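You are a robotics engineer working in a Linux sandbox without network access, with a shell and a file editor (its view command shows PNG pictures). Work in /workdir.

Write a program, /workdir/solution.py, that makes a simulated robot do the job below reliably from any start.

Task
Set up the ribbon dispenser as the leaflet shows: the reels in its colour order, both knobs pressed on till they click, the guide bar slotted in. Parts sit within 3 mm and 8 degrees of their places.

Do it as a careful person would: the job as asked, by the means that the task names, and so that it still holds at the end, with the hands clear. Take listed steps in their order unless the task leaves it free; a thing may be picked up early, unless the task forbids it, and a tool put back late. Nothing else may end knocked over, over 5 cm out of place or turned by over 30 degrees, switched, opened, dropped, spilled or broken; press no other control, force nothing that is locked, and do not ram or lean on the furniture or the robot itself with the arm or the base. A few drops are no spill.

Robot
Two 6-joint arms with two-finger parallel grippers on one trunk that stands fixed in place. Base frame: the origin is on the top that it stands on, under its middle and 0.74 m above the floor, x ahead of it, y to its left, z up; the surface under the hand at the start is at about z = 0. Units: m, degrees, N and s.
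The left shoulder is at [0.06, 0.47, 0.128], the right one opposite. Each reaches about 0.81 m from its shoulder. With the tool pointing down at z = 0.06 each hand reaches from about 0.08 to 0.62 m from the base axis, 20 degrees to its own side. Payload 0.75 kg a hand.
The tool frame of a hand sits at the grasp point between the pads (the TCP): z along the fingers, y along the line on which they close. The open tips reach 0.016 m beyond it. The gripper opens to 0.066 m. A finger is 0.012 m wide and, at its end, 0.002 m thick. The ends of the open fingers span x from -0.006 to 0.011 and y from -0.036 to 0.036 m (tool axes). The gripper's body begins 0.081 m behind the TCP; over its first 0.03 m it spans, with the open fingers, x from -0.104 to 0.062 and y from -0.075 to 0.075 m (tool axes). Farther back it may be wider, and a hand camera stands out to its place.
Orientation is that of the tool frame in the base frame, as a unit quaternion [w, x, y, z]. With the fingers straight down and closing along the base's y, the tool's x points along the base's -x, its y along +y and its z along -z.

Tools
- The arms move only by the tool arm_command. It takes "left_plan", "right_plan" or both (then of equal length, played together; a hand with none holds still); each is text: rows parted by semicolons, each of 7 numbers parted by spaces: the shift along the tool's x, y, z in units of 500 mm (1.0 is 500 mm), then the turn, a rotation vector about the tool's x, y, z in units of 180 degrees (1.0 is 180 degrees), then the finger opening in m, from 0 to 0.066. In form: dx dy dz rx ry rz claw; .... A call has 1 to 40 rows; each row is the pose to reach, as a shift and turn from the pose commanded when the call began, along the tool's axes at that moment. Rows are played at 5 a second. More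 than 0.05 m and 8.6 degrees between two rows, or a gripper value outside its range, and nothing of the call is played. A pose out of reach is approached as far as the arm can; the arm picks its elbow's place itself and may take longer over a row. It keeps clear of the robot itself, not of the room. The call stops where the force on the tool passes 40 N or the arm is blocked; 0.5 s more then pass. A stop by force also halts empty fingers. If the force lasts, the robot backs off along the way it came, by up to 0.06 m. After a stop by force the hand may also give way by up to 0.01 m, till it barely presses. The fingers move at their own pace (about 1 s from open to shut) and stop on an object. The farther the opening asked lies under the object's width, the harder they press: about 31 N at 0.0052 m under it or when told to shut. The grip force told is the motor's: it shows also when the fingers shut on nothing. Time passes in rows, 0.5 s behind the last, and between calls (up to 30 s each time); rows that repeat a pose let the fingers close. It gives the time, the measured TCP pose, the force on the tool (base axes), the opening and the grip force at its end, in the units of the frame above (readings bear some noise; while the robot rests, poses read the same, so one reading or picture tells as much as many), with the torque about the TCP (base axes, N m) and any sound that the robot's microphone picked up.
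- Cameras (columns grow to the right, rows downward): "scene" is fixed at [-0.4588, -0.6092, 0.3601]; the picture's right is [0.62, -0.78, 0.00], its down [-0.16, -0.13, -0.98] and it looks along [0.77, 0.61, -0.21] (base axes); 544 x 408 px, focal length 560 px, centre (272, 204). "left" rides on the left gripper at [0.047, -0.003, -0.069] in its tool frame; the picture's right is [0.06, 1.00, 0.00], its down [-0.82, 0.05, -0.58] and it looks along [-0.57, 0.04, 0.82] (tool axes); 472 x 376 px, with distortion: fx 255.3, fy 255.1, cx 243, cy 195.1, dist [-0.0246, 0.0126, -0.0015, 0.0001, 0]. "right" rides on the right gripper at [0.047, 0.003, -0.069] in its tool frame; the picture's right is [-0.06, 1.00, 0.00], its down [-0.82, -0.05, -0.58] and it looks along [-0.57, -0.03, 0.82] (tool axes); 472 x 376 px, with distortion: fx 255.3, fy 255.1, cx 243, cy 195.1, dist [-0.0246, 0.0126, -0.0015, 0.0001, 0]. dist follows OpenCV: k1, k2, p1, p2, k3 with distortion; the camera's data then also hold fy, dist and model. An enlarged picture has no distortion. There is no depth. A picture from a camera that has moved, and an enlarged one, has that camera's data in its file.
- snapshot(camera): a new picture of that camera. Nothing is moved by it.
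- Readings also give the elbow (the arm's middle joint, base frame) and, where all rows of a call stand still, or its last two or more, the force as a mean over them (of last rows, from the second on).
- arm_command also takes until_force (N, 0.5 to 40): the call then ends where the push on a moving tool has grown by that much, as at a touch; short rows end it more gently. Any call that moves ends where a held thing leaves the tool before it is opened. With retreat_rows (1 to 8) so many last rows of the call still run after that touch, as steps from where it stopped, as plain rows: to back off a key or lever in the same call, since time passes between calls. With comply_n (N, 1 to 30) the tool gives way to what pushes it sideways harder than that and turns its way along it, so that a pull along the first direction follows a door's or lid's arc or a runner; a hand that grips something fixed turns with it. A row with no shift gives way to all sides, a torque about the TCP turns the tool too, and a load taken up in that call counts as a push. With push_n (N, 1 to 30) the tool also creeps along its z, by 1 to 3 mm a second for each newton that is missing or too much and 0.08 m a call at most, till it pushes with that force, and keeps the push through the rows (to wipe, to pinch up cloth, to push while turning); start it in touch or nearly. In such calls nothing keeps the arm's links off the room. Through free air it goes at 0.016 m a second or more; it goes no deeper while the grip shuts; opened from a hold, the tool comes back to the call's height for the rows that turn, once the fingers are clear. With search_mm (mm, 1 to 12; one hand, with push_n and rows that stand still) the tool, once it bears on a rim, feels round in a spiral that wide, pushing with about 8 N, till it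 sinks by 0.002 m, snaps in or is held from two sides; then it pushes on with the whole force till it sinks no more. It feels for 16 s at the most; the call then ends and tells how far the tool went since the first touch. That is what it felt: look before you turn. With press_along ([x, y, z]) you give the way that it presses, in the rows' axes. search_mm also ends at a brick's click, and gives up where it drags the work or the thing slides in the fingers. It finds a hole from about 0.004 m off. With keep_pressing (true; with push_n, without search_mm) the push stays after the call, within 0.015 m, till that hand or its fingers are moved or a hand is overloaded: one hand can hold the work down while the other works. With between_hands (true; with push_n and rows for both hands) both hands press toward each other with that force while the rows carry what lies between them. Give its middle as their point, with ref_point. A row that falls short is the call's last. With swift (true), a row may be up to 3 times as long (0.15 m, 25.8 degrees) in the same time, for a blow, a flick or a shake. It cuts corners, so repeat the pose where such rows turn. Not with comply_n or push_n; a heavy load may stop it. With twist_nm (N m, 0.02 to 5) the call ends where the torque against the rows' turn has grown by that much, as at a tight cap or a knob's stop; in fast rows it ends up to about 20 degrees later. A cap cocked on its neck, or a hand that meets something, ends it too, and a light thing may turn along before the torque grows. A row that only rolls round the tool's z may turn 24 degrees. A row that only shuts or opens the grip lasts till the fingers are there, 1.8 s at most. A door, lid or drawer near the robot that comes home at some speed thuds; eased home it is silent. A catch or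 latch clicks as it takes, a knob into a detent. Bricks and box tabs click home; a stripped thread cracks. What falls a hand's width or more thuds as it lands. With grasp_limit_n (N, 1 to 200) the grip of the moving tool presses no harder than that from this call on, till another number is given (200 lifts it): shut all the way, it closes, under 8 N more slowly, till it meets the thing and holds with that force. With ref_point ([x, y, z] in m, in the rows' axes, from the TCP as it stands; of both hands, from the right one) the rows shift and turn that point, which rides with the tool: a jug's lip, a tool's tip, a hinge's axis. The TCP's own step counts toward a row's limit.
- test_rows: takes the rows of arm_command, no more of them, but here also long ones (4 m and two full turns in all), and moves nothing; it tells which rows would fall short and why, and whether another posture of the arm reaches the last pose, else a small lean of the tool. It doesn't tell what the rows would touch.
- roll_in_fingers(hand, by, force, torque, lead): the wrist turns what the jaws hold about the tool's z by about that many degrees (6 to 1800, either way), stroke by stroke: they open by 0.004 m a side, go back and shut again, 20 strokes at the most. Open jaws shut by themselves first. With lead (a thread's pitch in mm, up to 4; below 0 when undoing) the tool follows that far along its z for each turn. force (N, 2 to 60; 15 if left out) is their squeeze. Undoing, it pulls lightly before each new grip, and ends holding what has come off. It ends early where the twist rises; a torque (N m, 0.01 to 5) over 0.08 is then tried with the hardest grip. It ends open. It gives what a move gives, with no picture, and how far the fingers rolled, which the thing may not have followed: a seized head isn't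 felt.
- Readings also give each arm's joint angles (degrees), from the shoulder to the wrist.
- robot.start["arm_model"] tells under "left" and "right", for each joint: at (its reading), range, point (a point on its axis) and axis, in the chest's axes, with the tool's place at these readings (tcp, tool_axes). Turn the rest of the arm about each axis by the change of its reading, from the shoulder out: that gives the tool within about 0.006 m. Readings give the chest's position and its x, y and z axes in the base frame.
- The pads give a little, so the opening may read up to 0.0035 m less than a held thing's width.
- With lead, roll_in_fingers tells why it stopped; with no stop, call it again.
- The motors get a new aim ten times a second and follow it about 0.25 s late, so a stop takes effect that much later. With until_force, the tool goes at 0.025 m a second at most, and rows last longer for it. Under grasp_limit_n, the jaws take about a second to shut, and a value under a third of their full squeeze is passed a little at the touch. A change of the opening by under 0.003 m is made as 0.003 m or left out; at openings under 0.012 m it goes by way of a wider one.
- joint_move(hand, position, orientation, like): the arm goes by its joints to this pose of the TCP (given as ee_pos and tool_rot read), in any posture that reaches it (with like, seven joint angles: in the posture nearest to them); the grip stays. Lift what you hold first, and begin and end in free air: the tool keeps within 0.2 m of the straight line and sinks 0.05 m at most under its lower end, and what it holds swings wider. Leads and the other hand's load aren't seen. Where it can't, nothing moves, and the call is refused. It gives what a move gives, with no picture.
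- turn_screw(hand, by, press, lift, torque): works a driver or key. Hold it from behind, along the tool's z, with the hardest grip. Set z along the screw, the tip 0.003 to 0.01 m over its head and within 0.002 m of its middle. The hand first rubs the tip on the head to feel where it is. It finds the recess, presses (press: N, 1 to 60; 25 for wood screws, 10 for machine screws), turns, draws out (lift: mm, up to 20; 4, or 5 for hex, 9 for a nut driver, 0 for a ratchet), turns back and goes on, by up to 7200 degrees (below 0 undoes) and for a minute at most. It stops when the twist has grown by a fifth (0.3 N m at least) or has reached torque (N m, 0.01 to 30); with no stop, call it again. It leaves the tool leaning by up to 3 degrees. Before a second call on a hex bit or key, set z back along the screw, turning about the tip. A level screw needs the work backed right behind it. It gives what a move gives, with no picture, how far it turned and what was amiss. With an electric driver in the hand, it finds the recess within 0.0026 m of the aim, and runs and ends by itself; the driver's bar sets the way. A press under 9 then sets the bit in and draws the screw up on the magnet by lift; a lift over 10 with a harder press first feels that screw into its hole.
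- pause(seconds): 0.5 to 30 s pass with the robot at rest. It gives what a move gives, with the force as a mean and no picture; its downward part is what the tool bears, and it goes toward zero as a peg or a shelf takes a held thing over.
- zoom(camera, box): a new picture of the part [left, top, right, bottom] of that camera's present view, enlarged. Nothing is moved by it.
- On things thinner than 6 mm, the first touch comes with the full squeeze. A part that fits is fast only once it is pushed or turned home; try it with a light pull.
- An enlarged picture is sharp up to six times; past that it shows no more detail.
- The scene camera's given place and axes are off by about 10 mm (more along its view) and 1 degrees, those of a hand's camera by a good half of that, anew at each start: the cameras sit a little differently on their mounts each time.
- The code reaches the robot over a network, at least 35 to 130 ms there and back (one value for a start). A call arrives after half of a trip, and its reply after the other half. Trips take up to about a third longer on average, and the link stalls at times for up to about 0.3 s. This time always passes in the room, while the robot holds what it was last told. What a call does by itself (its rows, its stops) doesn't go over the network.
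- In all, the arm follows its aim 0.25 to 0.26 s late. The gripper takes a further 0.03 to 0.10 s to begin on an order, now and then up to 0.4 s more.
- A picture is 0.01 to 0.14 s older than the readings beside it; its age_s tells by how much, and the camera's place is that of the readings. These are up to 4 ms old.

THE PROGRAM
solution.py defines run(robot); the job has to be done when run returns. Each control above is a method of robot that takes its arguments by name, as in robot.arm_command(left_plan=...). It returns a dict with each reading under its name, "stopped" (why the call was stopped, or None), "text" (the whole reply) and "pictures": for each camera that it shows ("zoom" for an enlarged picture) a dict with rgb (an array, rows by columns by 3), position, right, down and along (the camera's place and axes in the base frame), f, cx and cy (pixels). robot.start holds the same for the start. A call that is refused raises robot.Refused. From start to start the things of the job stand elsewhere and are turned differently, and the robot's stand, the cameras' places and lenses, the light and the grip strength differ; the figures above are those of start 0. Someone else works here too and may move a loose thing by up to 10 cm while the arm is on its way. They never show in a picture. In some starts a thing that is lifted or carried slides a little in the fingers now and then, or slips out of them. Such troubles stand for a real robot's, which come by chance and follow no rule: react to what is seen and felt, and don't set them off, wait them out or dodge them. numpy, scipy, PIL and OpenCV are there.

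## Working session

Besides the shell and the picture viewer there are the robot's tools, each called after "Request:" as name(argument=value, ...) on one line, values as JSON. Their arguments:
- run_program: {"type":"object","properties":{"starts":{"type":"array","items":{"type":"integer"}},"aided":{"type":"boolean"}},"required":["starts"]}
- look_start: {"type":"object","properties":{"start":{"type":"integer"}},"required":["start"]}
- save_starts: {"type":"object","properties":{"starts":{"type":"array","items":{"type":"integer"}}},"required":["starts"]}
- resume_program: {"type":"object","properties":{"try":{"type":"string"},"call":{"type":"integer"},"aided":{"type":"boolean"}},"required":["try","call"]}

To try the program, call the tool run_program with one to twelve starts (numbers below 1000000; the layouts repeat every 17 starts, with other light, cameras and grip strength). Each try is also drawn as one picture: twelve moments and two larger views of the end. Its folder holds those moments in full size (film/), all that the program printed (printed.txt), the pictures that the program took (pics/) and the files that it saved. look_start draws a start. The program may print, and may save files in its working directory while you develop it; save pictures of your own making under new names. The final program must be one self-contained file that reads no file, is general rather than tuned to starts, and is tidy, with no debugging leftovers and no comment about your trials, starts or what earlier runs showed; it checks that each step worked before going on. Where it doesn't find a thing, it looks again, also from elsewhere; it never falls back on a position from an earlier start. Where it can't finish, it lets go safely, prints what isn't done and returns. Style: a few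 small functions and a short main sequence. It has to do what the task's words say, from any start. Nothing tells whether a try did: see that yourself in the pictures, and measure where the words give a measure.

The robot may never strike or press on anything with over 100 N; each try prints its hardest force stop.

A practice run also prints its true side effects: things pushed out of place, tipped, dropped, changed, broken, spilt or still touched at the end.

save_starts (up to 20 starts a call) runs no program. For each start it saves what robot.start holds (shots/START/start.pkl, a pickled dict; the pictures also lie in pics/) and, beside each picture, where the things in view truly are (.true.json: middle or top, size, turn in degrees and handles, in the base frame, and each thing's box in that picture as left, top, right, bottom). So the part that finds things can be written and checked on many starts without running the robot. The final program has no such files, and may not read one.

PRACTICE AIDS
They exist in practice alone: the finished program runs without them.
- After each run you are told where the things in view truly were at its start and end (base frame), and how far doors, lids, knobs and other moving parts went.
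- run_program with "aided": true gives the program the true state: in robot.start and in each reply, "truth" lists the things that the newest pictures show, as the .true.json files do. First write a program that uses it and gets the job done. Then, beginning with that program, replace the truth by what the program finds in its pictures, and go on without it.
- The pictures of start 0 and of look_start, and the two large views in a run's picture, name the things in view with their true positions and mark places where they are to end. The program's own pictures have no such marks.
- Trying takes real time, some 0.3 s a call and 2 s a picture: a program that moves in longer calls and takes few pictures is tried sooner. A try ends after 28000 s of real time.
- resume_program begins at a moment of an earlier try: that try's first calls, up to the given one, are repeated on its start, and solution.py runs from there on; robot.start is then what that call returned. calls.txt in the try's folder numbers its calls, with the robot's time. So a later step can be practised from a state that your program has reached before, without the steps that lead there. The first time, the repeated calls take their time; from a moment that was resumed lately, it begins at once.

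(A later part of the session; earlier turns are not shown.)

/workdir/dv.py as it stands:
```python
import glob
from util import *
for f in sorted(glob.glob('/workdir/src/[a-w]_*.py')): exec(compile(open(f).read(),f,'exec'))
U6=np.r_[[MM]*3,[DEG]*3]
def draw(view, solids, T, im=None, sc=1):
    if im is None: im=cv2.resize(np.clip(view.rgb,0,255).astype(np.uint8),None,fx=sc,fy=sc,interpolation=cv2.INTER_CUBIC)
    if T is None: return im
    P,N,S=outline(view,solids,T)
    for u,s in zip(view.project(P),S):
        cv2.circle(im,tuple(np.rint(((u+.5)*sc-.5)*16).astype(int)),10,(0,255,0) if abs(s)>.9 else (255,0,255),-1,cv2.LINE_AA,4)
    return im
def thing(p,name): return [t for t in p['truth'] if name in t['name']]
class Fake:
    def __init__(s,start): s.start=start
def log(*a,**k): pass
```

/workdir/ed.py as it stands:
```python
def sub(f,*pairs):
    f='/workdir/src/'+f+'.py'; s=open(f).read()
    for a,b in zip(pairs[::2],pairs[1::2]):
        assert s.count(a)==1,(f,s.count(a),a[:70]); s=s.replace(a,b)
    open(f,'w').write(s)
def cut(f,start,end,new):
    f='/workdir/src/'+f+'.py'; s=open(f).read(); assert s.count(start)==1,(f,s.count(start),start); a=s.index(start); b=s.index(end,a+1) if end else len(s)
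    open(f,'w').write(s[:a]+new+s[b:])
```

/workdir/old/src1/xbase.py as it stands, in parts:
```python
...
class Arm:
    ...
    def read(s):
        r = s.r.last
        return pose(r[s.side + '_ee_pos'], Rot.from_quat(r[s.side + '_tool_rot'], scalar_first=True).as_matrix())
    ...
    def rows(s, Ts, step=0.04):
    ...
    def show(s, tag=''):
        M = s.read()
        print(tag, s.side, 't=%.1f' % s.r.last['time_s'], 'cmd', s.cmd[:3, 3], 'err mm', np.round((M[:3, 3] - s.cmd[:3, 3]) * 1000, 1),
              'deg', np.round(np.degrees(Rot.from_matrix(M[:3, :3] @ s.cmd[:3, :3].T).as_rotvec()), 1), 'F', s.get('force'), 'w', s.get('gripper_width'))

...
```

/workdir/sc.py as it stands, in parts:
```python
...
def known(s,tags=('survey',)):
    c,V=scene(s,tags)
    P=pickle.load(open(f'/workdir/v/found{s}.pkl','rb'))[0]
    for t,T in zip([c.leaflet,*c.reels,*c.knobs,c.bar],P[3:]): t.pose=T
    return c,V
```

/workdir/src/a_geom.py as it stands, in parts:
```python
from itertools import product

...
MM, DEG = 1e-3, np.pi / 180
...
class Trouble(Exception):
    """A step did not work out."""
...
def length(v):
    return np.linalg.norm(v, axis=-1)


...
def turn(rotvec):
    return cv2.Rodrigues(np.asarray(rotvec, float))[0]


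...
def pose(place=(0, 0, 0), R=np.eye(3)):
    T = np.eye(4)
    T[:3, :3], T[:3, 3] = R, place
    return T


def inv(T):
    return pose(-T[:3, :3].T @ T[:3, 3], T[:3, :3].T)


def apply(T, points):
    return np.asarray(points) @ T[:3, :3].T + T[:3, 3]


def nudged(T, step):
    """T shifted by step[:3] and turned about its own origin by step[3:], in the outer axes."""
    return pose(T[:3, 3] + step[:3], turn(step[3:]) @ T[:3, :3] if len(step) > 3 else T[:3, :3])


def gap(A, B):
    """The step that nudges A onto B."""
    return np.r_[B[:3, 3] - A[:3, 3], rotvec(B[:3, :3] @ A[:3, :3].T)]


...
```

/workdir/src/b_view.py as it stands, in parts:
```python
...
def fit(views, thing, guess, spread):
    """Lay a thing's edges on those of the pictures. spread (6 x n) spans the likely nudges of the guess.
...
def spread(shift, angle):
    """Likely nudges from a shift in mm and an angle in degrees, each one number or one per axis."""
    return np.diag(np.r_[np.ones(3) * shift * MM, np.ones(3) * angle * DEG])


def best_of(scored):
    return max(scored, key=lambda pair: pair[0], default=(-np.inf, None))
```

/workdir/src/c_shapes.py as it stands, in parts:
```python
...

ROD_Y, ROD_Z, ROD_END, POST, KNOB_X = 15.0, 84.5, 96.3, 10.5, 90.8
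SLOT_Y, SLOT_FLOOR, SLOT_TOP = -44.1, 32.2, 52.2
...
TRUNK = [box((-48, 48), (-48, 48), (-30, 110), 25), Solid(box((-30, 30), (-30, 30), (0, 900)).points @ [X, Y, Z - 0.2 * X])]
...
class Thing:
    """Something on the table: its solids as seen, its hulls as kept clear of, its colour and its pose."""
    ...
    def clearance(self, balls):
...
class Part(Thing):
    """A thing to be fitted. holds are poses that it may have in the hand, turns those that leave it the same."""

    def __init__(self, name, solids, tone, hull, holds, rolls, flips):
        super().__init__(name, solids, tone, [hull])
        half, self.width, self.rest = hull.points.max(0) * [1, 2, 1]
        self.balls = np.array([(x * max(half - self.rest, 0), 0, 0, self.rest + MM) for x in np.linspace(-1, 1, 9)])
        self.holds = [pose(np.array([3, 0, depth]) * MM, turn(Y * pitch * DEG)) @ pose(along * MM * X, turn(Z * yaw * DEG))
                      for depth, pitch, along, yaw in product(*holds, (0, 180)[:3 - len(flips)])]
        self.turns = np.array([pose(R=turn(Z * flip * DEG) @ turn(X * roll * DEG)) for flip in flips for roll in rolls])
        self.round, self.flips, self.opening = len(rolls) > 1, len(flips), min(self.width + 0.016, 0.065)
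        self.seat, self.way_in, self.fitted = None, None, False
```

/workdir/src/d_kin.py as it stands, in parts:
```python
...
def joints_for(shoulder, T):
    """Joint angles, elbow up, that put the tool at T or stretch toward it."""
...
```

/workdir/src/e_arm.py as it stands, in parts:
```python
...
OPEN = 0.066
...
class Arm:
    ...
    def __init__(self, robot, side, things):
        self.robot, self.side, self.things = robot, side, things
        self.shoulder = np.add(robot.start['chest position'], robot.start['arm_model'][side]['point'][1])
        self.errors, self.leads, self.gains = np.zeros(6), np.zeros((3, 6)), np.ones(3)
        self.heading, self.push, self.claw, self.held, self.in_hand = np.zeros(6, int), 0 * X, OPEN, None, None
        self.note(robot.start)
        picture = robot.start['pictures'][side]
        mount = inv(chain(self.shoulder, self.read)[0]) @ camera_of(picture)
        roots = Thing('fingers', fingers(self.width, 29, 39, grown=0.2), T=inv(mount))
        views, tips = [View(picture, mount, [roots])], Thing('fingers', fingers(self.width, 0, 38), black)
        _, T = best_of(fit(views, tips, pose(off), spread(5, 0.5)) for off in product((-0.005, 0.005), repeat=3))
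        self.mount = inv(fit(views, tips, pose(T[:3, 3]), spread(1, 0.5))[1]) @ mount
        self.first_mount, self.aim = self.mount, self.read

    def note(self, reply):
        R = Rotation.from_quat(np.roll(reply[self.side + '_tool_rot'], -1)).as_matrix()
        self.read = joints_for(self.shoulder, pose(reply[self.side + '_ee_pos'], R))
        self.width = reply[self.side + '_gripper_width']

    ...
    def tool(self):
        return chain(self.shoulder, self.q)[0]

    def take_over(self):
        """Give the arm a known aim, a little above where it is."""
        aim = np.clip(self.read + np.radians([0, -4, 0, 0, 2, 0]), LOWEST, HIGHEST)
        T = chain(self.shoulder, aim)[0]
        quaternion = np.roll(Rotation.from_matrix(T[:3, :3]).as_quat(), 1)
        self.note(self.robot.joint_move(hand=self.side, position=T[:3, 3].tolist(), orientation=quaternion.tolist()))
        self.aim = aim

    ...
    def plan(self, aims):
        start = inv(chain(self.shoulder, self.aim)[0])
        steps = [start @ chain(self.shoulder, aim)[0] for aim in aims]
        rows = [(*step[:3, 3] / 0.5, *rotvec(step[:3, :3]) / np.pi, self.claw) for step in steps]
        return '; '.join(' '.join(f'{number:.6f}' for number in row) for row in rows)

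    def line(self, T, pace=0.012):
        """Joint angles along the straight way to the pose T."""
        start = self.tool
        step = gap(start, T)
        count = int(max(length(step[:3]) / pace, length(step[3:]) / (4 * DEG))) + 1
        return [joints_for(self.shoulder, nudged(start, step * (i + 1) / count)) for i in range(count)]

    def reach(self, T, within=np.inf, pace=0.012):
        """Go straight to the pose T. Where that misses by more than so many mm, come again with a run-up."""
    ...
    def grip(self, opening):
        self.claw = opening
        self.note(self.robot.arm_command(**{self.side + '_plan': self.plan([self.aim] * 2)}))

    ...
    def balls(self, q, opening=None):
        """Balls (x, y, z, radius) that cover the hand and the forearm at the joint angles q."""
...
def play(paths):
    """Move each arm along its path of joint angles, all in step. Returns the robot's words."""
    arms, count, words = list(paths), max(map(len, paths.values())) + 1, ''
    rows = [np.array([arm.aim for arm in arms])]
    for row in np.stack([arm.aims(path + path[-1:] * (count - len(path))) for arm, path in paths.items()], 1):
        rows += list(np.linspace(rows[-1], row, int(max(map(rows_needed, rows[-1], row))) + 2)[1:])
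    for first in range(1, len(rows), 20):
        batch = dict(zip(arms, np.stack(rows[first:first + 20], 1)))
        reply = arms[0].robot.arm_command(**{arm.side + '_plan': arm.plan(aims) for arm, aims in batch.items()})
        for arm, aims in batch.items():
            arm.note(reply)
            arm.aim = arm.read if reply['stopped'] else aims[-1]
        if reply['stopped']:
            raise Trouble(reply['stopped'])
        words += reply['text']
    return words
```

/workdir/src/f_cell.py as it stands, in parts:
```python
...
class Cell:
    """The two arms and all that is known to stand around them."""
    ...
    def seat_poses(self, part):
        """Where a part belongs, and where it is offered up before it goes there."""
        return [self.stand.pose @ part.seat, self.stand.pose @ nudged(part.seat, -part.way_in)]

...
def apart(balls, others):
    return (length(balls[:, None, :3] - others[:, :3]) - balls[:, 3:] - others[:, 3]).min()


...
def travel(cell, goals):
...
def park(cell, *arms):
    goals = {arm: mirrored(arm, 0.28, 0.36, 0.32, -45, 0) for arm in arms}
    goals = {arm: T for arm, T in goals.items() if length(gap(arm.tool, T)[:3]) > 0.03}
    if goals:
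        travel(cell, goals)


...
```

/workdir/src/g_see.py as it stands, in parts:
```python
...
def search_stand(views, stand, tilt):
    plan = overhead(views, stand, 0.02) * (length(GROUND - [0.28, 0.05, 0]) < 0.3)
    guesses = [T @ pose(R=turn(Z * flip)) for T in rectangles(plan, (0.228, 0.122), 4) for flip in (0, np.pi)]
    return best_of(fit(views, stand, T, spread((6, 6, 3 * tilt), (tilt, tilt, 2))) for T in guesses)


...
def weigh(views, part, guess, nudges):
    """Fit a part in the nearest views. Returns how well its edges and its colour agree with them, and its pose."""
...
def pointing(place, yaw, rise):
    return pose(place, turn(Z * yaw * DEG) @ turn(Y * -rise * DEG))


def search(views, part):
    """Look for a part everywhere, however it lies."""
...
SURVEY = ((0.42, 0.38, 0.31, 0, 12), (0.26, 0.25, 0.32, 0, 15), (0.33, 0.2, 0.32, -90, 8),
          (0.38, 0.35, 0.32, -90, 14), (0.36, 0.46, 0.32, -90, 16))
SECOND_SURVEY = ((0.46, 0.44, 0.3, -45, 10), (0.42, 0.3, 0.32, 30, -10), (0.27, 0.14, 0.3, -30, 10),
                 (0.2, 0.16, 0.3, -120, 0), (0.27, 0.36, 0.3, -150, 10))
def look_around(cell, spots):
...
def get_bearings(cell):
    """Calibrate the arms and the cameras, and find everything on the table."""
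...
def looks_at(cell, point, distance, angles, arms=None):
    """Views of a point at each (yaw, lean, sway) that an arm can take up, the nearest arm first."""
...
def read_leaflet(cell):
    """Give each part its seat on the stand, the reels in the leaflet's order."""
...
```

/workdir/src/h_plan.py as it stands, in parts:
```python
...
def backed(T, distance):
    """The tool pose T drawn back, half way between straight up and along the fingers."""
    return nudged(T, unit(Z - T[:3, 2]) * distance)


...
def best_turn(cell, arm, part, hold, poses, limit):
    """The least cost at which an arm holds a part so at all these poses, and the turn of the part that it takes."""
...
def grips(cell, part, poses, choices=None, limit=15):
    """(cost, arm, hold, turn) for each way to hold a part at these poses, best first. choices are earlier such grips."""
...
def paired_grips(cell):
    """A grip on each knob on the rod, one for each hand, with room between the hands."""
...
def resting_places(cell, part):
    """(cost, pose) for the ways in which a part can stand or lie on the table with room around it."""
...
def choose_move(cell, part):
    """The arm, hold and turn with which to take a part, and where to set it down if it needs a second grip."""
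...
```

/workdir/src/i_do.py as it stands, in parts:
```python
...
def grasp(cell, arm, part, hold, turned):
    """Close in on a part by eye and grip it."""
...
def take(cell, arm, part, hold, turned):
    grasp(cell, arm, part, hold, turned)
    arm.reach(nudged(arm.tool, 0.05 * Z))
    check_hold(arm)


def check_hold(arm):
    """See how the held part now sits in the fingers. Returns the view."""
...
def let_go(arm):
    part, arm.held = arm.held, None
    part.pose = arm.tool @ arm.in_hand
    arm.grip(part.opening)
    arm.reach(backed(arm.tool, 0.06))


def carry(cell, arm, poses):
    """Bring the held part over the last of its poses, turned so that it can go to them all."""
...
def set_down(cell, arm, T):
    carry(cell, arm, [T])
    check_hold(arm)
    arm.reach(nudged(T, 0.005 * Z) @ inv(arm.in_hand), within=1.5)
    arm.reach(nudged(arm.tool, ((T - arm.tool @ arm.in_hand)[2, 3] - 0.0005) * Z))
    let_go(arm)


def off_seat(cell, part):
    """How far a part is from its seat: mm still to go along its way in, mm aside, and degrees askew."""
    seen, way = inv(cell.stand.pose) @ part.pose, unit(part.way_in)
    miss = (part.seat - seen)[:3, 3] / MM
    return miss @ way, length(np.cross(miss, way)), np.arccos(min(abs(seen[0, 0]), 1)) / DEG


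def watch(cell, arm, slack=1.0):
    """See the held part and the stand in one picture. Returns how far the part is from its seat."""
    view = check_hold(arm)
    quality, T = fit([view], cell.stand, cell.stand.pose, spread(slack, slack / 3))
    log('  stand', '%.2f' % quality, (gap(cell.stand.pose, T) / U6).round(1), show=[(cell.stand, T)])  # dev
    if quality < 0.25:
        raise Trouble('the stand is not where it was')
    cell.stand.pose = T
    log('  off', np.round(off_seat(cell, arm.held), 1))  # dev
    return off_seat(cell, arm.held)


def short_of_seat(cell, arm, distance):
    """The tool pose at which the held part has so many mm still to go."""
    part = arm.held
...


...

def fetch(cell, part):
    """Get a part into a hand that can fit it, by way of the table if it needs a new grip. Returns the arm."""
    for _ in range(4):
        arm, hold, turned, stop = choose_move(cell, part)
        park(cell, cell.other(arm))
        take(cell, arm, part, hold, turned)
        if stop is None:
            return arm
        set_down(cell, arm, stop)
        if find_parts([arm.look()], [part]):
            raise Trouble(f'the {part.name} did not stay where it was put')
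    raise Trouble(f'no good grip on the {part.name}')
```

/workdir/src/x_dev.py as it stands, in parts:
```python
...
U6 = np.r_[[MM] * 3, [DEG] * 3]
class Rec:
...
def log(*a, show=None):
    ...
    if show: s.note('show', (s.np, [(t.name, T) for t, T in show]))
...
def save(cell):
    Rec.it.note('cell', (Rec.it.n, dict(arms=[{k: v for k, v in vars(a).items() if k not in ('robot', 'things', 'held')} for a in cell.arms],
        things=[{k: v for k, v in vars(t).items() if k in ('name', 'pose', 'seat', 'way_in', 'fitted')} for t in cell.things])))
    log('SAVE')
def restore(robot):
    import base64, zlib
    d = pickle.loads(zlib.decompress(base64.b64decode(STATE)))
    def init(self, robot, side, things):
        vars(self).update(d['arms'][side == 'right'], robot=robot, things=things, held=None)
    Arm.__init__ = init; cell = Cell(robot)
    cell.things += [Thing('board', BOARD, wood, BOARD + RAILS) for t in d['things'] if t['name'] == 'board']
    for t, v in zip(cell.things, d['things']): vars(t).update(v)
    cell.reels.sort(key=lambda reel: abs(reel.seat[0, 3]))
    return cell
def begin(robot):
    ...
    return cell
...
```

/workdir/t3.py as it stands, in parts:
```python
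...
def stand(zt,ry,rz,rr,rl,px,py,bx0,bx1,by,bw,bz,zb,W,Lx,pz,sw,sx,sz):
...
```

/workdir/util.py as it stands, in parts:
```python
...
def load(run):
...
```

View /workdir/v/a.png

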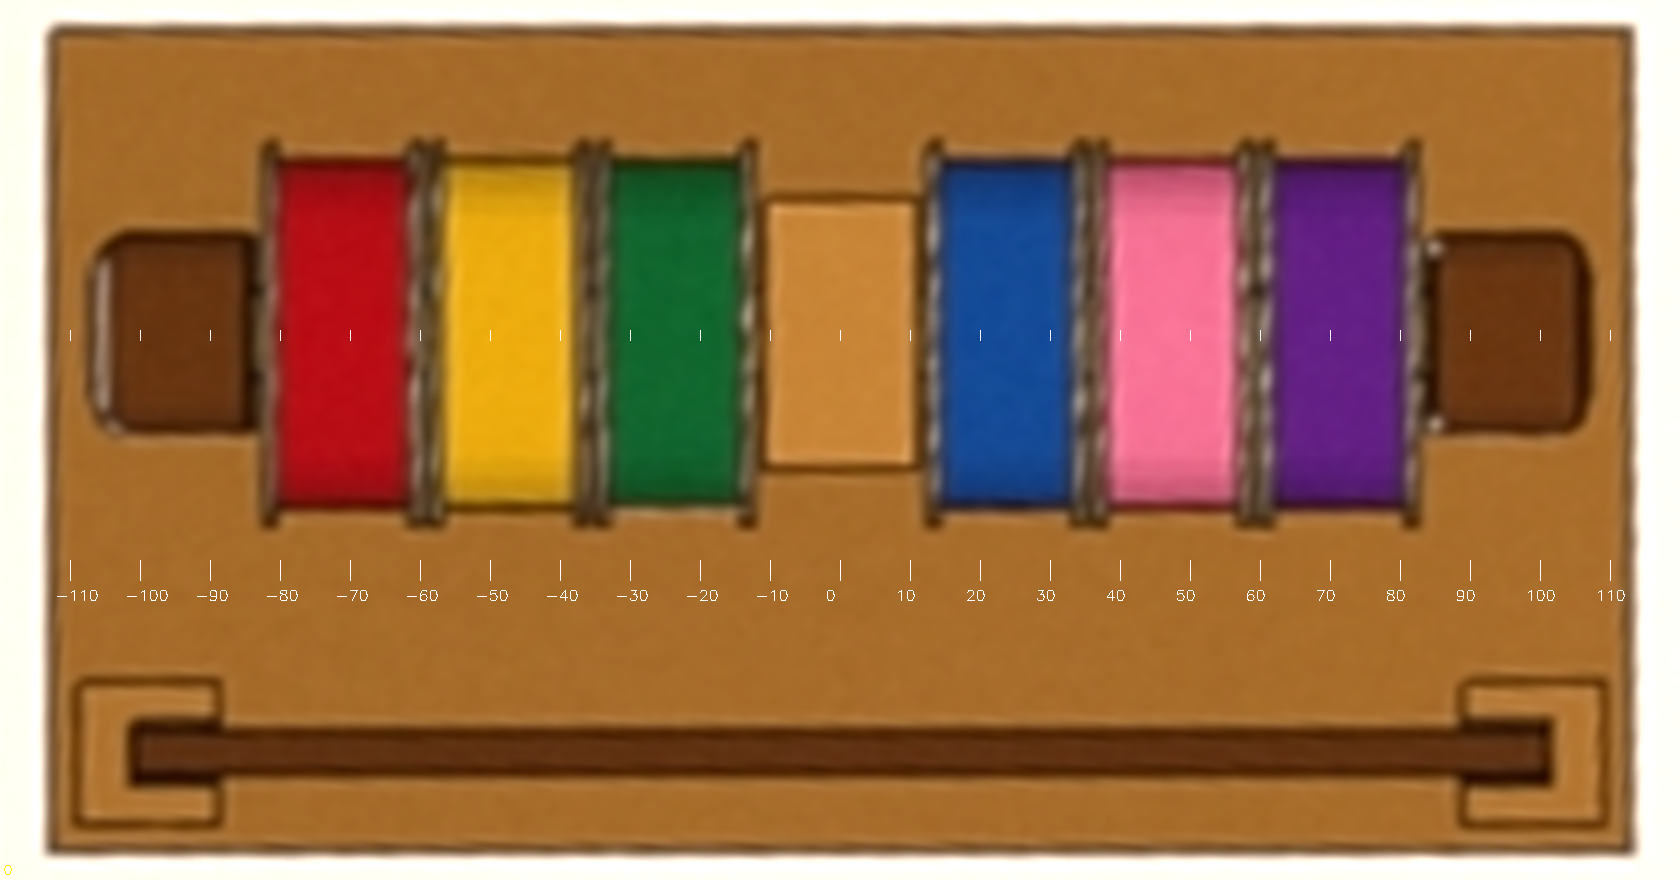

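```bash
cd /workdir
cp -r src old/src_a; python - <<'EOF'
from util import *
r=[r for n,kw,r in load((15,0)) if n=='arm_command' and 'snap' in r['text']][0]; print({k:v for k,v in r.items() if k not in('text','truth')})
EOF
cat > /tmp/e.py <<'EOF'
from ed import *
sub('c_shapes',"ROD_Y, ROD_Z, ROD_END, POST, KNOB_X = 15.0, 84.5, 96.3, 10.5, 90.8","ROD_Y, ROD_Z, ROD_END, POST, REEL_PITCH, KNOB_X = 15.0, 84.5, 96.3, 10.5, 23.5, 94.5",
"self.seat, self.way_in, self.fitted = None, None, False","self.seat, self.way, self.depth, self.slack = None, None, None, None",
'''    """A thing to be fitted. holds are poses that it may have in the hand, turns those that leave it the same."""
''','''    """A thing to be fitted. holds are poses that it may have in the hand, turns those that leave it the same.

    It goes to its seat on the stand along way, by depth mm from the first touch, and may stop slack mm short."""
''')
sub('e_arm',"        self.first_mount, self.aim = self.mount, self.read","        self.first_mount, self.aim, self.clicks = self.mount, self.read, 0",
'''    """Move each arm along its path of joint angles, all in step. Returns the robot's words."""
    arms, count, words = list(paths), max(map(len, paths.values())) + 1, \'\'''','''    """Move each arm along its path of joint angles, all in step."""
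    arms, count = list(paths), max(map(len, paths.values())) + 1''',
"""        self.note(self.robot.arm_command(**{self.side + '_plan': self.plan([self.aim] * 2)}))""","""        command({self: [self.aim] * 2})""")
cut('e_arm',"        batch = dict(zip(arms",None,'''        command(dict(zip(arms, np.stack(rows[first:first + 20], 1))))


def command(batch):
    first = next(iter(batch))
    reply = first.robot.arm_command(**{arm.side + '_plan': arm.plan(aims) for arm, aims in batch.items()})
    first.clicks += str(reply.get('heard')).count('snap')
    for arm, aims in batch.items():
        arm.note(reply)
        arm.aim = arm.read if reply['stopped'] else aims[-1]
    if reply['stopped']:
        raise Trouble(reply['stopped'])
''')
sub('f_cell',"""        self.things = [self.table, Thing('trunk', TRUNK, T=pose()), self.walls, self.leaflet,
                       *self.reels, *self.knobs, self.bar, self.stand, self.unseen]
""","""        self.things = [self.table, Thing('trunk', TRUNK, T=pose()), self.walls, self.leaflet,
                       *self.parts, self.stand, self.unseen]
""","""    def other(self, arm):""","""    @property
    def parts(self):
        return [*self.reels, *self.knobs, self.bar]

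    def other(self, arm):""")
cut('f_cell',"    def seat_poses(","    def clearance(",'''    def short_of_seat(self, part, distance):
        """The pose at which a part has so many mm still to go."""
        return self.stand.pose @ nudged(part.seat, -part.way * distance * MM)

    def seat_poses(self, part):
        """Where a part belongs, and where it is offered up before it goes there."""
        return [self.short_of_seat(part, distance) for distance in (0, part.depth + 10)]

    def off_seat(self, part):
        """How far a part is from its seat at its worse end: mm still to go, and mm aside."""
        seen = inv(self.stand.pose) @ part.pose
        ends = part.balls[[0, -1], :3]
        miss = (apply(part.seat, ends) - apply(seen, ends * np.sign(seen[0, 0] * part.seat[0, 0]))) / MM
        return max(miss @ part.way, key=abs), length(np.cross(miss, part.way)).max()

    def engaged(self, part):
        """Whether a part is on the rod or in the slots."""
        left, aside = (0, np.inf) if part.pose is None or part.seat is None else self.off_seat(part)
        return aside < 4 and -8 < left < part.depth - 4

    def seated(self, part, margin=1.0):
        return self.engaged(part) and abs(self.off_seat(part)[0]) < part.slack + margin

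    def shift_stand(self, T):
        """Note a new pose of the stand, and of all that it carries."""
        for part in self.parts:
            if self.engaged(part) and all(part is not arm.held for arm in self.arms):
                part.pose = nudged(T, np.zeros(6)) @ np.linalg.solve(self.stand.pose, part.pose)
        self.stand.pose = T

''')
sub('f_cell',"nudged(T, np.zeros(6)) @ np.linalg","T @ np.linalg")
sub('g_see',"""        part.way_in = -end * (ROD_END + half + 8 - x) * MM * X""","""        part.way, part.depth, part.slack = -end * X, ROD_END + 11.2 - x, slack""",
"def on_rod(part, end, x, half):","def on_rod(part, end, x, slack):","KNOB_X, 11.5)","KNOB_X, 3)","POST + 11.5 + 22.3 * rank, 11)","REEL_PITCH * (rank + 1), 0.9)",
"""    cell.bar.seat, cell.bar.way_in = pose(np.array([0, SLOT_Y, SLOT_FLOOR + 13]) * MM), -0.028 * Z""",
"""    cell.bar.seat = pose(np.array([0, SLOT_Y, SLOT_FLOOR + 13]) * MM)
    cell.bar.way, cell.bar.depth, cell.bar.slack = -Z, SLOT_TOP - SLOT_FLOOR, 2""",
"find_parts(views, [*cell.reels, cell.bar, *cell.knobs])","find_parts(views, [*cell.reels, cell.bar, *cell.knobs])")
cut('g_see',"def find_parts(","def get_bearings",'''def follow(views, part):
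    """Find a part again near where it was. Returns whether it is there."""
    quality, T = (0, None) if part.pose is None else weigh(views, part, part.pose, spread(6, 4))
    if quality > 0.35:
        part.pose = T
    return quality > 0.35


def find_parts(views, parts):
    """Note where the parts are, with no pose for those that the views do not show."""
    lost = [part for part in parts if not follow(views, part)]
    for part in lost:
        part.pose = None
    for part in lost:
        quality, T = search(views, part)
        log('found', part.name, '%.2f' % quality, T is not None and T[:3, [3, 0]].T.ravel())  # dev
        part.pose = T if quality > 0.2 else None


def see_stand(cell, view, slack):
    quality, T = fit([view], cell.stand, cell.stand.pose, spread(slack, slack / 3))
    log('  stand', '%.2f' % quality, (gap(cell.stand.pose, T) / U6).round(1), show=[(cell.stand, T)])  # dev
    if quality < 0.25:
        raise Trouble('the stand is not where it was')
    cell.shift_stand(T)


''')
sub('g_see',"def examine(cell, knob):",'''def locate(cell, part):
    """Look at a loose part and its neighbours from close by, as they may have rolled or been moved."""
    views = []
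    for view in looks_at(cell, part.pose[:3, 3], 0.27, [(0, 15, 0), (-60, 0, -20), (60, 0, 20), (0, 40, 0), (0, -20, 0)]):
        views.append(view)
        if part in [loose for loose in cell.parts if not cell.engaged(loose) and follow([view], loose)]:
            return
    find_parts(views, [part])
    if part.pose is None:
        raise Trouble(f'the {part.name} is gone from where it was')


def inspect(cell):
    """Measure from above and before the stand how far each part on it is from its seat."""
    def angles(arm):
        x, y, _ = middle - arm.shoulder
        x, y, _ = cell.stand.pose[:3, 1] @ turn(Z * np.arctan2(y, x))
        return [(np.arctan2(y, x) / DEG + yaw, lean * x, lean * y) for lean in (30, 15, 0) for yaw in (0, 180)]

    middle = apply(cell.stand.pose, 0.06 * Z)
    arms = sorted(cell.arms, key=lambda arm: length(arm.tool[:3, 3] - middle))
    view = next((view for arm in arms for view in looks_at(cell, middle, 0.25, angles(arm), [arm])), None)
    if view is None:
        raise Trouble('no camera gets above the stand')
    see_stand(cell, view, 3)
    for part in filter(cell.engaged, cell.parts):
        nudges = np.c_[spread(0.7, 0.5), np.r_[cell.stand.pose[:3, :3] @ part.way * 2 * MM, 0 * X]]
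        quality, T = weigh([view], part, cell.short_of_seat(part, cell.off_seat(part)[0]), nudges)
        part.pose = T if quality > 0.15 else None
        log('  inspect', part.name, '%.2f' % quality, T is part.pose and np.round(cell.off_seat(part), 1), show=[(part, T)])  # dev


def examine(cell, knob):''')
s=open('/workdir/src/g_see.py').read()+'''

def look_again(cell, spots):
    """Look over the whole table for the stand and the loose parts."""
    views, T = look_around(cell, spots), cell.stand.pose
    level = pointing(T[:3, 3] * [1, 1, 0], np.arctan2(T[1, 0], T[0, 0]) / DEG, 0)
    cell.shift_stand(best_of([fit(views, cell.stand, level, spread((6, 6, 1), (0.3, 0.3, 2))),
                              search_stand(views, cell.stand, 0.3)])[1])
    inspect(cell)
    find_parts(views, [part for part in (*cell.reels, cell.bar, *cell.knobs) if not cell.engaged(part)])
'''
open('/workdir/src/g_see.py','w').write(s)
sub('h_plan',"    balls = np.vstack([arm.balls(q, part.opening) for q in angles])","    balls = np.vstack([arm.balls(q, part.opening) for q in angles] + [arm.balls(angles[0], part.width)])",
"A cost that grows as the open hand","A cost that grows as the hand")
cut('h_plan',"def paired_grips(","def resting_places(",'''def pressing_holds(cell):
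    """For each knob an arm and the knob's pose before its closed fingertips, with room between the hands."""
    def ways(knob):
        T = cell.short_of_seat(knob, 0)
        return [(cost, arm, hold @ inv(turned), arm.balls(joints_for(arm.shoulder, T @ turned @ inv(hold))))
                for cost, arm, hold, turned in grips(cell, knob, cell.seat_poses(knob), choices)]

    choices = [((45 - lean) / 20, arm, pointing((tip * MM, 0, 0.016), yaw, lean) @ pose(0.0114 * X), None)
               for arm in cell.arms for tip, yaw in ((8.2, 0), (-2, 180)) for lean in range(20, 50, 5)]
    for a, b in sorted(product(*map(ways, cell.knobs)), key=lambda pair: pair[0][0] + pair[1][0]):
        if a[1] is not b[1] and apart(a[3], b[3]) > 0.04:
            log('press', a[0], b[0], a[2][:3, 0], b[2][:3, 0])  # dev
            return a[1:3], b[1:3]
    raise Trouble('the two knobs cannot be pressed at once')


''')
EOF
python /tmp/e.py
python - <<'EOF'
from ed import *
cut('i_do',"def off_seat(cell",None,'''def fetch(cell, part):
    """Get a part into a hand that can fit it, by way of the table if it needs a new grip. Returns the arm."""
    for _ in range(4):
        locate(cell, part)
        if part in cell.knobs:
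            examine(cell, part)
        arm, hold, turned, stop = choose_move(cell, part)
        park(cell, cell.other(arm))
        take(cell, arm, part, hold, turned)
        if stop is None:
            return arm
        set_down(cell, arm, stop)
    raise Trouble(f'no good grip on the {part.name}')


# ---------------------------------------------------------------- fitting parts

def watch(cell, arm, slack=1.5):
    """See the held part and the stand in one picture. Returns how far the part is from its seat."""
    see_stand(cell, check_hold(arm), slack)
    log('  off', np.round(cell.off_seat(arm.held), 1))  # dev
    return cell.off_seat(arm.held)


def bring(cell, arm, distance, **how):
    """Move the held part to where it has so many mm still to go."""
    arm.reach(cell.short_of_seat(arm.held, distance) @ inv(arm.in_hand), **how)


def line_up(cell, arm):
    """Bring the held part just short of its first touch, in line with its way in."""
    for within in (1.1, 1.1, 1.3, 1.3, 1.6, 1.6, 2, 2):
        bring(cell, arm, arm.held.depth + 14)
        watch(cell, arm)
        for ahead in (8, 2.5):
            bring(cell, arm, arm.held.depth + ahead, within=5)
        if watch(cell, arm, 1)[1] < within:
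            return
    raise Trouble(f'the {arm.held.name} could not be lined up')


def engage(cell, arm):
    """Ease the held part onto the rod or into the slots, starting afresh where it sticks."""
    carry(cell, arm, cell.seat_poses(arm.held))
    watch(cell, arm, 3)
    for _ in range(4):
        line_up(cell, arm)
        for push in (7, 10):
            bring(cell, arm, arm.held.depth - push, pace=0.003)
            left, aside = watch(cell, arm)
            if cell.engaged(arm.held):
                return
            if aside > 1.5:
                break
    raise Trouble(f'the {arm.held.name} did not go in')


def slide_home(cell, arm):
    """Slide the held part on to its seat, making up for what friction holds back."""
    left, extra = watch(cell, arm)[0], 0
    for _ in range(10):
        if abs(left) < arm.held.slack:
            return
        goal = max(left - 30, 4) if left > 9 else 0
        bring(cell, arm, goal - extra, pace=0.006)
        left = watch(cell, arm)[0]
        extra = np.clip(extra + 0.6 * (left - goal), -3, 4)


def place(cell, part):
    """Put a part into its seat, unless it is there."""
    for _ in range(3):
        if cell.seated(part):
            return
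        if part.pose is None:
            raise Trouble(f'the {part.name} has not been found')
        if cell.engaged(part):
            _, arm, hold, turned = grips(cell, part, [part.pose, cell.short_of_seat(part, 0)], limit=30)[0]
            park(cell, cell.other(arm))
            grasp(cell, arm, part, hold, turned)
        else:
            arm = fetch(cell, part)
            engage(cell, arm)
        slide_home(cell, arm)
        let_go(arm)
        inspect(cell)
        save(cell)  # dev
    if not cell.seated(part):
        raise Trouble(f'the {part.name} does not stay in its seat')


def share_knobs(cell):
    """The knobs are alike, so give each end of the rod the one that is nearer to it."""
    def distance(knobs):
        return sum(length((cell.short_of_seat(knob, 0) - other.pose)[:3, 3]) ** 0.5
                   for knob, other in zip(cell.knobs, knobs) if other.pose is not None)

    a, b = cell.knobs
    if distance([b, a]) < distance([a, b]):
        a.pose, b.pose = b.pose, a.pose


def clicked(cell):
    return sum(arm.clicks for arm in cell.arms) >= len(cell.knobs)


def press_knobs(cell):
    """Press the knobs against each other with the fingertips, harder and harder, till both have clicked."""
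    def tools(distance):
        return {arm: cell.short_of_seat(knob, distance) @ inv(hold) for knob, (arm, hold) in zip(cell.knobs, holds)}

    def press(force, distance=0):
        for knob, (arm, _) in zip(cell.knobs, holds):
            arm.push = force * cell.stand.pose[:3, :3] @ knob.way
        play({arm: arm.line(T, 0.004) for arm, T in tools(distance).items()})
        log('F', force, *[(gap(T, arm.tool) / U6).round(1) for arm, T in tools(0).items()], Rec.it.last['left_force'], Rec.it.last['right_force'])  # dev

    holds = pressing_holds(cell)
    park(cell, *cell.arms)
    for arm, T in tools(12).items():
        arm.claw = 0
        travel(cell, {arm: backed(T, 0.06)})
        arm.reach(T, within=4)
    for force in range(0, 40, 3):
        press(force)
        if clicked(cell):
            break
    for force in (force + 3, force / 2, 0):
        press(force)
    press(0, 12)
    for arm in cell.arms:
        arm.reach(backed(arm.tool, 0.06))
        arm.claw = OPEN
    if not clicked(cell):
        raise Trouble('the knobs did not both click')
''')
EOF
cat > src/j_main.py <<'EOF'


# ---------------------------------------------------------------- the job

def put_aside(cell, arm):
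    """Set the held part down on a free spot of the table."""
    part = arm.held
    if cell.off_seat(part)[1] < 6:
        bring(cell, arm, part.depth + 10)
    arm.reach(nudged(arm.tool, 0.03 * Z))
    for _, T in sorted(resting_places(cell, part), key=lambda place: place[0] + 3 * length((place[1] - arm.tool)[:3, 3])):
        if best_turn(cell, arm, part, arm.in_hand, [T], 6)[1] is not None:
            return set_down(cell, arm, T)


def free_hands(cell):
    """Leave what the hands hold where it is safe, draw them back and park them."""
    for arm in cell.arms:
        arm.push = 0 * X
        with suppress(Trouble):
            if arm.held and arm.width > arm.held.width / 3 and not cell.engaged(arm.held):
                put_aside(cell, arm)
        with suppress(Trouble):
            arm.held = None
            arm.grip(min(arm.width + 0.012, OPEN))
            if arm.tool[2, 3] < 0.2:
                arm.reach(backed(arm.tool, 0.06))
    for arm in cell.arms:
        with suppress(Trouble, arm.robot.Refused):
            arm.claw = OPEN
            arm.take_over()
            park(cell, arm)


def assemble(cell):
    """Do the leaflet's steps in their order, passing over those that are done."""
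    for reel in cell.reels * 2:
        place(cell, reel)
    share_knobs(cell)
    for knob in cell.knobs:
        place(cell, knob)
    if not clicked(cell):
        press_knobs(cell)
        save(cell)  # dev
    place(cell, cell.bar)


def undone(cell):
    return [f'the {part.name} is not in its place' for part in cell.parts if not cell.seated(part, 1.5)] \
        + ['the knobs have not both clicked'] * (not clicked(cell))


def run(robot):
    cell = begin(robot)  # dev: cell = Cell(robot)
    for attempt in range(12):
        try:
            free_hands(cell)
            if cell.bar.seat is None:
                get_bearings(cell)
                read_leaflet(cell)
                save(cell)  # dev
            elif attempt:  # dev: else:
                look_again(cell, SURVEY + SECOND_SURVEY * any(part.pose is None for part in cell.parts))
            assemble(cell)
        except (Trouble, robot.Refused) as trouble:
            log('TROUBLE', trouble)  # dev
            print('Trying again:', trouble)
        if not undone(cell):
            break
    free_hands(cell)
    print('Not done: ' + '; '.join(undone(cell)) if undone(cell) else 'The dispenser is set up.')
EOF
python - <<'EOF'
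from ed import *
sub('a_geom',"from itertools import product","from contextlib import suppress\nfrom itertools import product")
sub('x_dev',"'seat', 'way_in', 'fitted'","'seat', 'way', 'depth', 'slack'")
cut('x_dev',"    cell = Cell(robot)\n    for arm in cell.arms: arm.take_over()",None,"    return Cell(robot)\n")
EOF
cat > t34.py <<'EOF'
from sc import *
import time, dv
dv.log=lambda *a,**k: print('  ',*a)
def seats(c):
    order=[{r.name.split()[0]:r for r in c.reels}[n] for n in 'red yellow green blue pink purple'.split()]
    dv.looks_at=lambda *a:[None]; dv.read_order=lambda *a:order; read_leaflet(c)
if __name__=='__main__':
  for s in range(17):
    c,V=known(s); seats(c); print(s,c.stand.pose[:3,3],c.stand.pose[:3,0]); share_knobs(c)
    for r in c.reels: r.pose=c.short_of_seat(r,0)
    for k in c.knobs:
        k.pose=pointing(k.pose[:3,3]*[1,1,0]+.029*Z,-90*np.sign(k.pose[1,3]),0); choose_move(c,k); k.pose=c.short_of_seat(k,0)
    try: pressing_holds(c); a,h,t,st=choose_move(c,c.bar); print('   along',h[:3,3])
    except Trouble as e: print(e)
EOF
python t34.py
```

```text
{'stopped': None, 'time_s': 192.2, 'left_ee_pos': [0.3037, 0.1426, 0.096], 'left_tool_rot': [0.06, 0.722, -0.684, 0.08], 'left_force': [-1.9, 13.8, -1.7], 'left_moment': [0.38, 0.13, 0.11], 'left_gripper_width': 0.0269, 'left_gripper_force': 31.5, 'left_joint angles': [50.5, 7.9, 0.0, 106.7, 7.0, 55.5, 140.1], 'left_elbow': [0.1241, 0.3932, 0.417], 'right_ee_pos': [0.3151, -0.0414, 0.0899], 'right_tool_rot': [-0.123, 0.74, -0.661, 0.032], 'right_force': [0.6, -14.1, 0.6], 'right_moment': [-0.01, -0.08, -0.04], 'right_gripper_width': 0.0269, 'right_gripper_force': 31.3, 'right_joint angles': [62.0, 22.7, 0.0, 86.5, -8.1, 58.2, -31.0], 'right_elbow': [0.1401, -0.319, 0.382], "left joints allow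 a turn about the tool's z of": [310.0, -30.0], "right joints allow a turn about the tool's z of": [200.0, -140.0], 'chest position': [0.0, 0.0002, 0.128], 'chest axes': [[1.0, 0.0, 0.0], [0.0, 1.0, 0.0], [0.0, 0.0, 1.0]], 'heard': 'snap, snap', 'pictures': {}}
0 [0.2891 0.0553 0.    ] [ 0.0493 -0.9988  0.    ]
   move knob left cost 1.2 pitch 160 False
   move knob right cost 1.1 pitch 160 False
   press 1.1385518771449978 1.1683944934083985 [0.7071 0.     0.7071] [0.7071 0.     0.7071]
   move guide bar right cost 8.0 pitch -30 False
   along [0.055 0.    0.045]
1 [0.2979 0.066  0.    ] [-0.9957  0.0931  0.    ]
   move knob right cost 3.9 pitch 170 False
   move knob left cost 1.3 pitch 160 False
the two knobs cannot be pressed at once
2 [0.2918 0.0269 0.    ] [ 0.6976 -0.7165  0.    ]
   move knob left cost 1.2 pitch 160 False
   move knob right cost 1.5 pitch 160 False
   press 1.190044455788165 1.2148073544618496 [-0.7071  0.      0.7071] [0.7071 0.     0.7071]
   move guide bar right cost 7.6 pitch 0 False
   along [0.003 0.    0.015]
3 [0.2905 0.0012 0.    ] [-0.9828  0.1845  0.    ]
   move knob right cost 1.8 pitch -10 False
   move knob left cost 1.3 pitch 160 False
   press 2.313451352405575 1.3615064122120952 [0.9397 0.     0.342 ] [-0.866  0.     0.5  ]
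   move guide bar right cost 10.0 pitch -30 False
   along [0.055 0.    0.045]
4 [0.2872 0.0242 0.    ] [-0.3564  0.9343  0.    ]
   move knob right cost 1.2 pitch 160 False
   move knob left cost 1.2 pitch 160 False
   press 1.1172867771489474 1.2627032577796014 [0.7071 0.     0.7071] [-0.866  0.     0.5  ]
   move guide bar right cost 7.9 pitch -30 False
   along [0.055 0.    0.045]
5 [ 0.2469 -0.0075  0.    ] [0.9043 0.4269 0.    ]
   move knob left cost 4.9 pitch -10 False
   move knob left cost 1.5 pitch -20 False
   press 1.2778639580451756 1.4039195945137517 [0.8192 0.     0.5736] [0.8192 0.     0.5736]
   move guide bar right cost 7.1 pitch 0 False
   along [0.003 0.    0.015]
6 [0.2985 0.0187 0.    ] [-0.9766  0.2152  0.    ]
   move knob right cost 1.9 pitch -10 False
   move knob left cost 1.3 pitch 160 False
   press 2.390296403423786 1.2891971124999868 [0.9397 0.     0.342 ] [-0.8192  0.      0.5736]
   move guide bar right cost 10.1 pitch 10 [0.1   0.08  0.013]
   along [0.003 0.    0.015]
7 [0.2855 0.0362 0.    ] [0.8627 0.5057 0.    ]
   move knob right cost 1.2 pitch 160 False
   move knob left cost 1.3 pitch -20 False
   press 1.1388995727874935 1.3620665201392819 [0.7071 0.     0.7071] [0.8192 0.     0.5736]
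   move guide bar right cost 8.3 pitch 0 False
   along [-0.027  0.     0.015]
8 [0.2807 0.052  0.    ] [-0.0815 -0.9967  0.    ]
   move knob left cost 1.2 pitch 160 False
   move knob right cost 1.1 pitch 160 False
   press 1.120602643733877 1.158338118583818 [0.7071 0.     0.7071] [-0.766   0.      0.6428]
   move guide bar right cost 8.2 pitch -30 False
   along [0.055 0.    0.045]
9 [0.33   0.0629 0.    ] [ 0.6075 -0.7944  0.    ]
   move knob left cost 1.2 pitch 160 False
   move knob right cost 1.5 pitch 160 False
   press 1.2563534796649196 1.2836026675255336 [-0.866  0.     0.5  ] [0.7071 0.     0.7071]
   move guide bar right cost 8.0 pitch -30 False
   along [0.055 0.    0.045]
10 [0.2793 0.0993 0.    ] [0.9887 0.1502 0.    ]
   move knob right cost 1.5 pitch 160 False
   move knob left cost 1.4 pitch -10 False
   press 1.586220737826012 2.1587612705631876 [-0.866  0.     0.5  ] [-0.9397  0.      0.342 ]
   move guide bar right cost 8.1 pitch -30 False
   along [0.055 0.    0.045]
11 [0.2934 0.0585 0.    ] [0.6902 0.7236 0.    ]
   move knob right cost 1.2 pitch 160 False
   move knob left cost 1.3 pitch -20 False
   press 1.1459496737971735 1.0758233403392428 [-0.766   0.      0.6428] [0.7071 0.     0.7071]
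   move guide bar right cost 8.3 pitch -30 False
   along [0.055 0.    0.045]
12 [0.2252 0.0266 0.    ] [0.6908 0.7231 0.    ]
   move knob right cost 1.2 pitch 160 False
   move knob left cost 1.3 pitch 160 False
   press 1.1551838982051148 1.080168501800923 [0.7071 0.     0.7071] [0.7071 0.     0.7071]
   move guide bar right cost 7.6 pitch 0 False
   along [0.003 0.    0.015]
13 [0.3088 0.0182 0.    ] [ 0.0097 -1.      0.    ]
   move knob left cost 1.2 pitch 160 False
   move knob right cost 1.2 pitch 160 False
   press 1.1436363424349556 1.1560025206064408 [0.7071 0.     0.7071] [0.7071 0.     0.7071]
   move guide bar right cost 8.0 pitch 0 False
   along [-0.027  0.     0.015]
14 [0.2259 0.0676 0.    ] [ 0.3674 -0.9301  0.    ]
   move knob left cost 1.0 pitch 160 False
   move knob right cost 1.2 pitch 160 False
   press 1.4753436429418672 1.1364398966517202 [-0.7071  0.      0.7071] [0.7071 0.     0.7071]
   move guide bar right cost 7.9 pitch -30 False
   along [0.055 0.    0.045]
15 [0.2589 0.0507 0.    ] [ 0.9966 -0.0825  0.    ]
   move knob left cost 1.3 pitch 160 False
   move knob right cost 2.3 pitch -10 False
   press 1.9050212631003676 2.665077738415335 [-0.9397  0.      0.342 ] [0.9397 0.     0.342 ]
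   move guide bar right cost 7.8 pitch 0 False
   along [0.003 0.    0.015]
16 [0.2771 0.042  0.    ] [0.9908 0.1351 0.    ]
   move knob right cost 1.3 pitch 160 False
   move knob left cost 1.6 pitch -10 False
   press 1.4355425873311414 2.4338013050833225 [-0.866  0.     0.5  ] [-0.9397  0.      0.342 ]
   move guide bar right cost 7.9 pitch 0 False
   along [0.003 0.    0.015]
```

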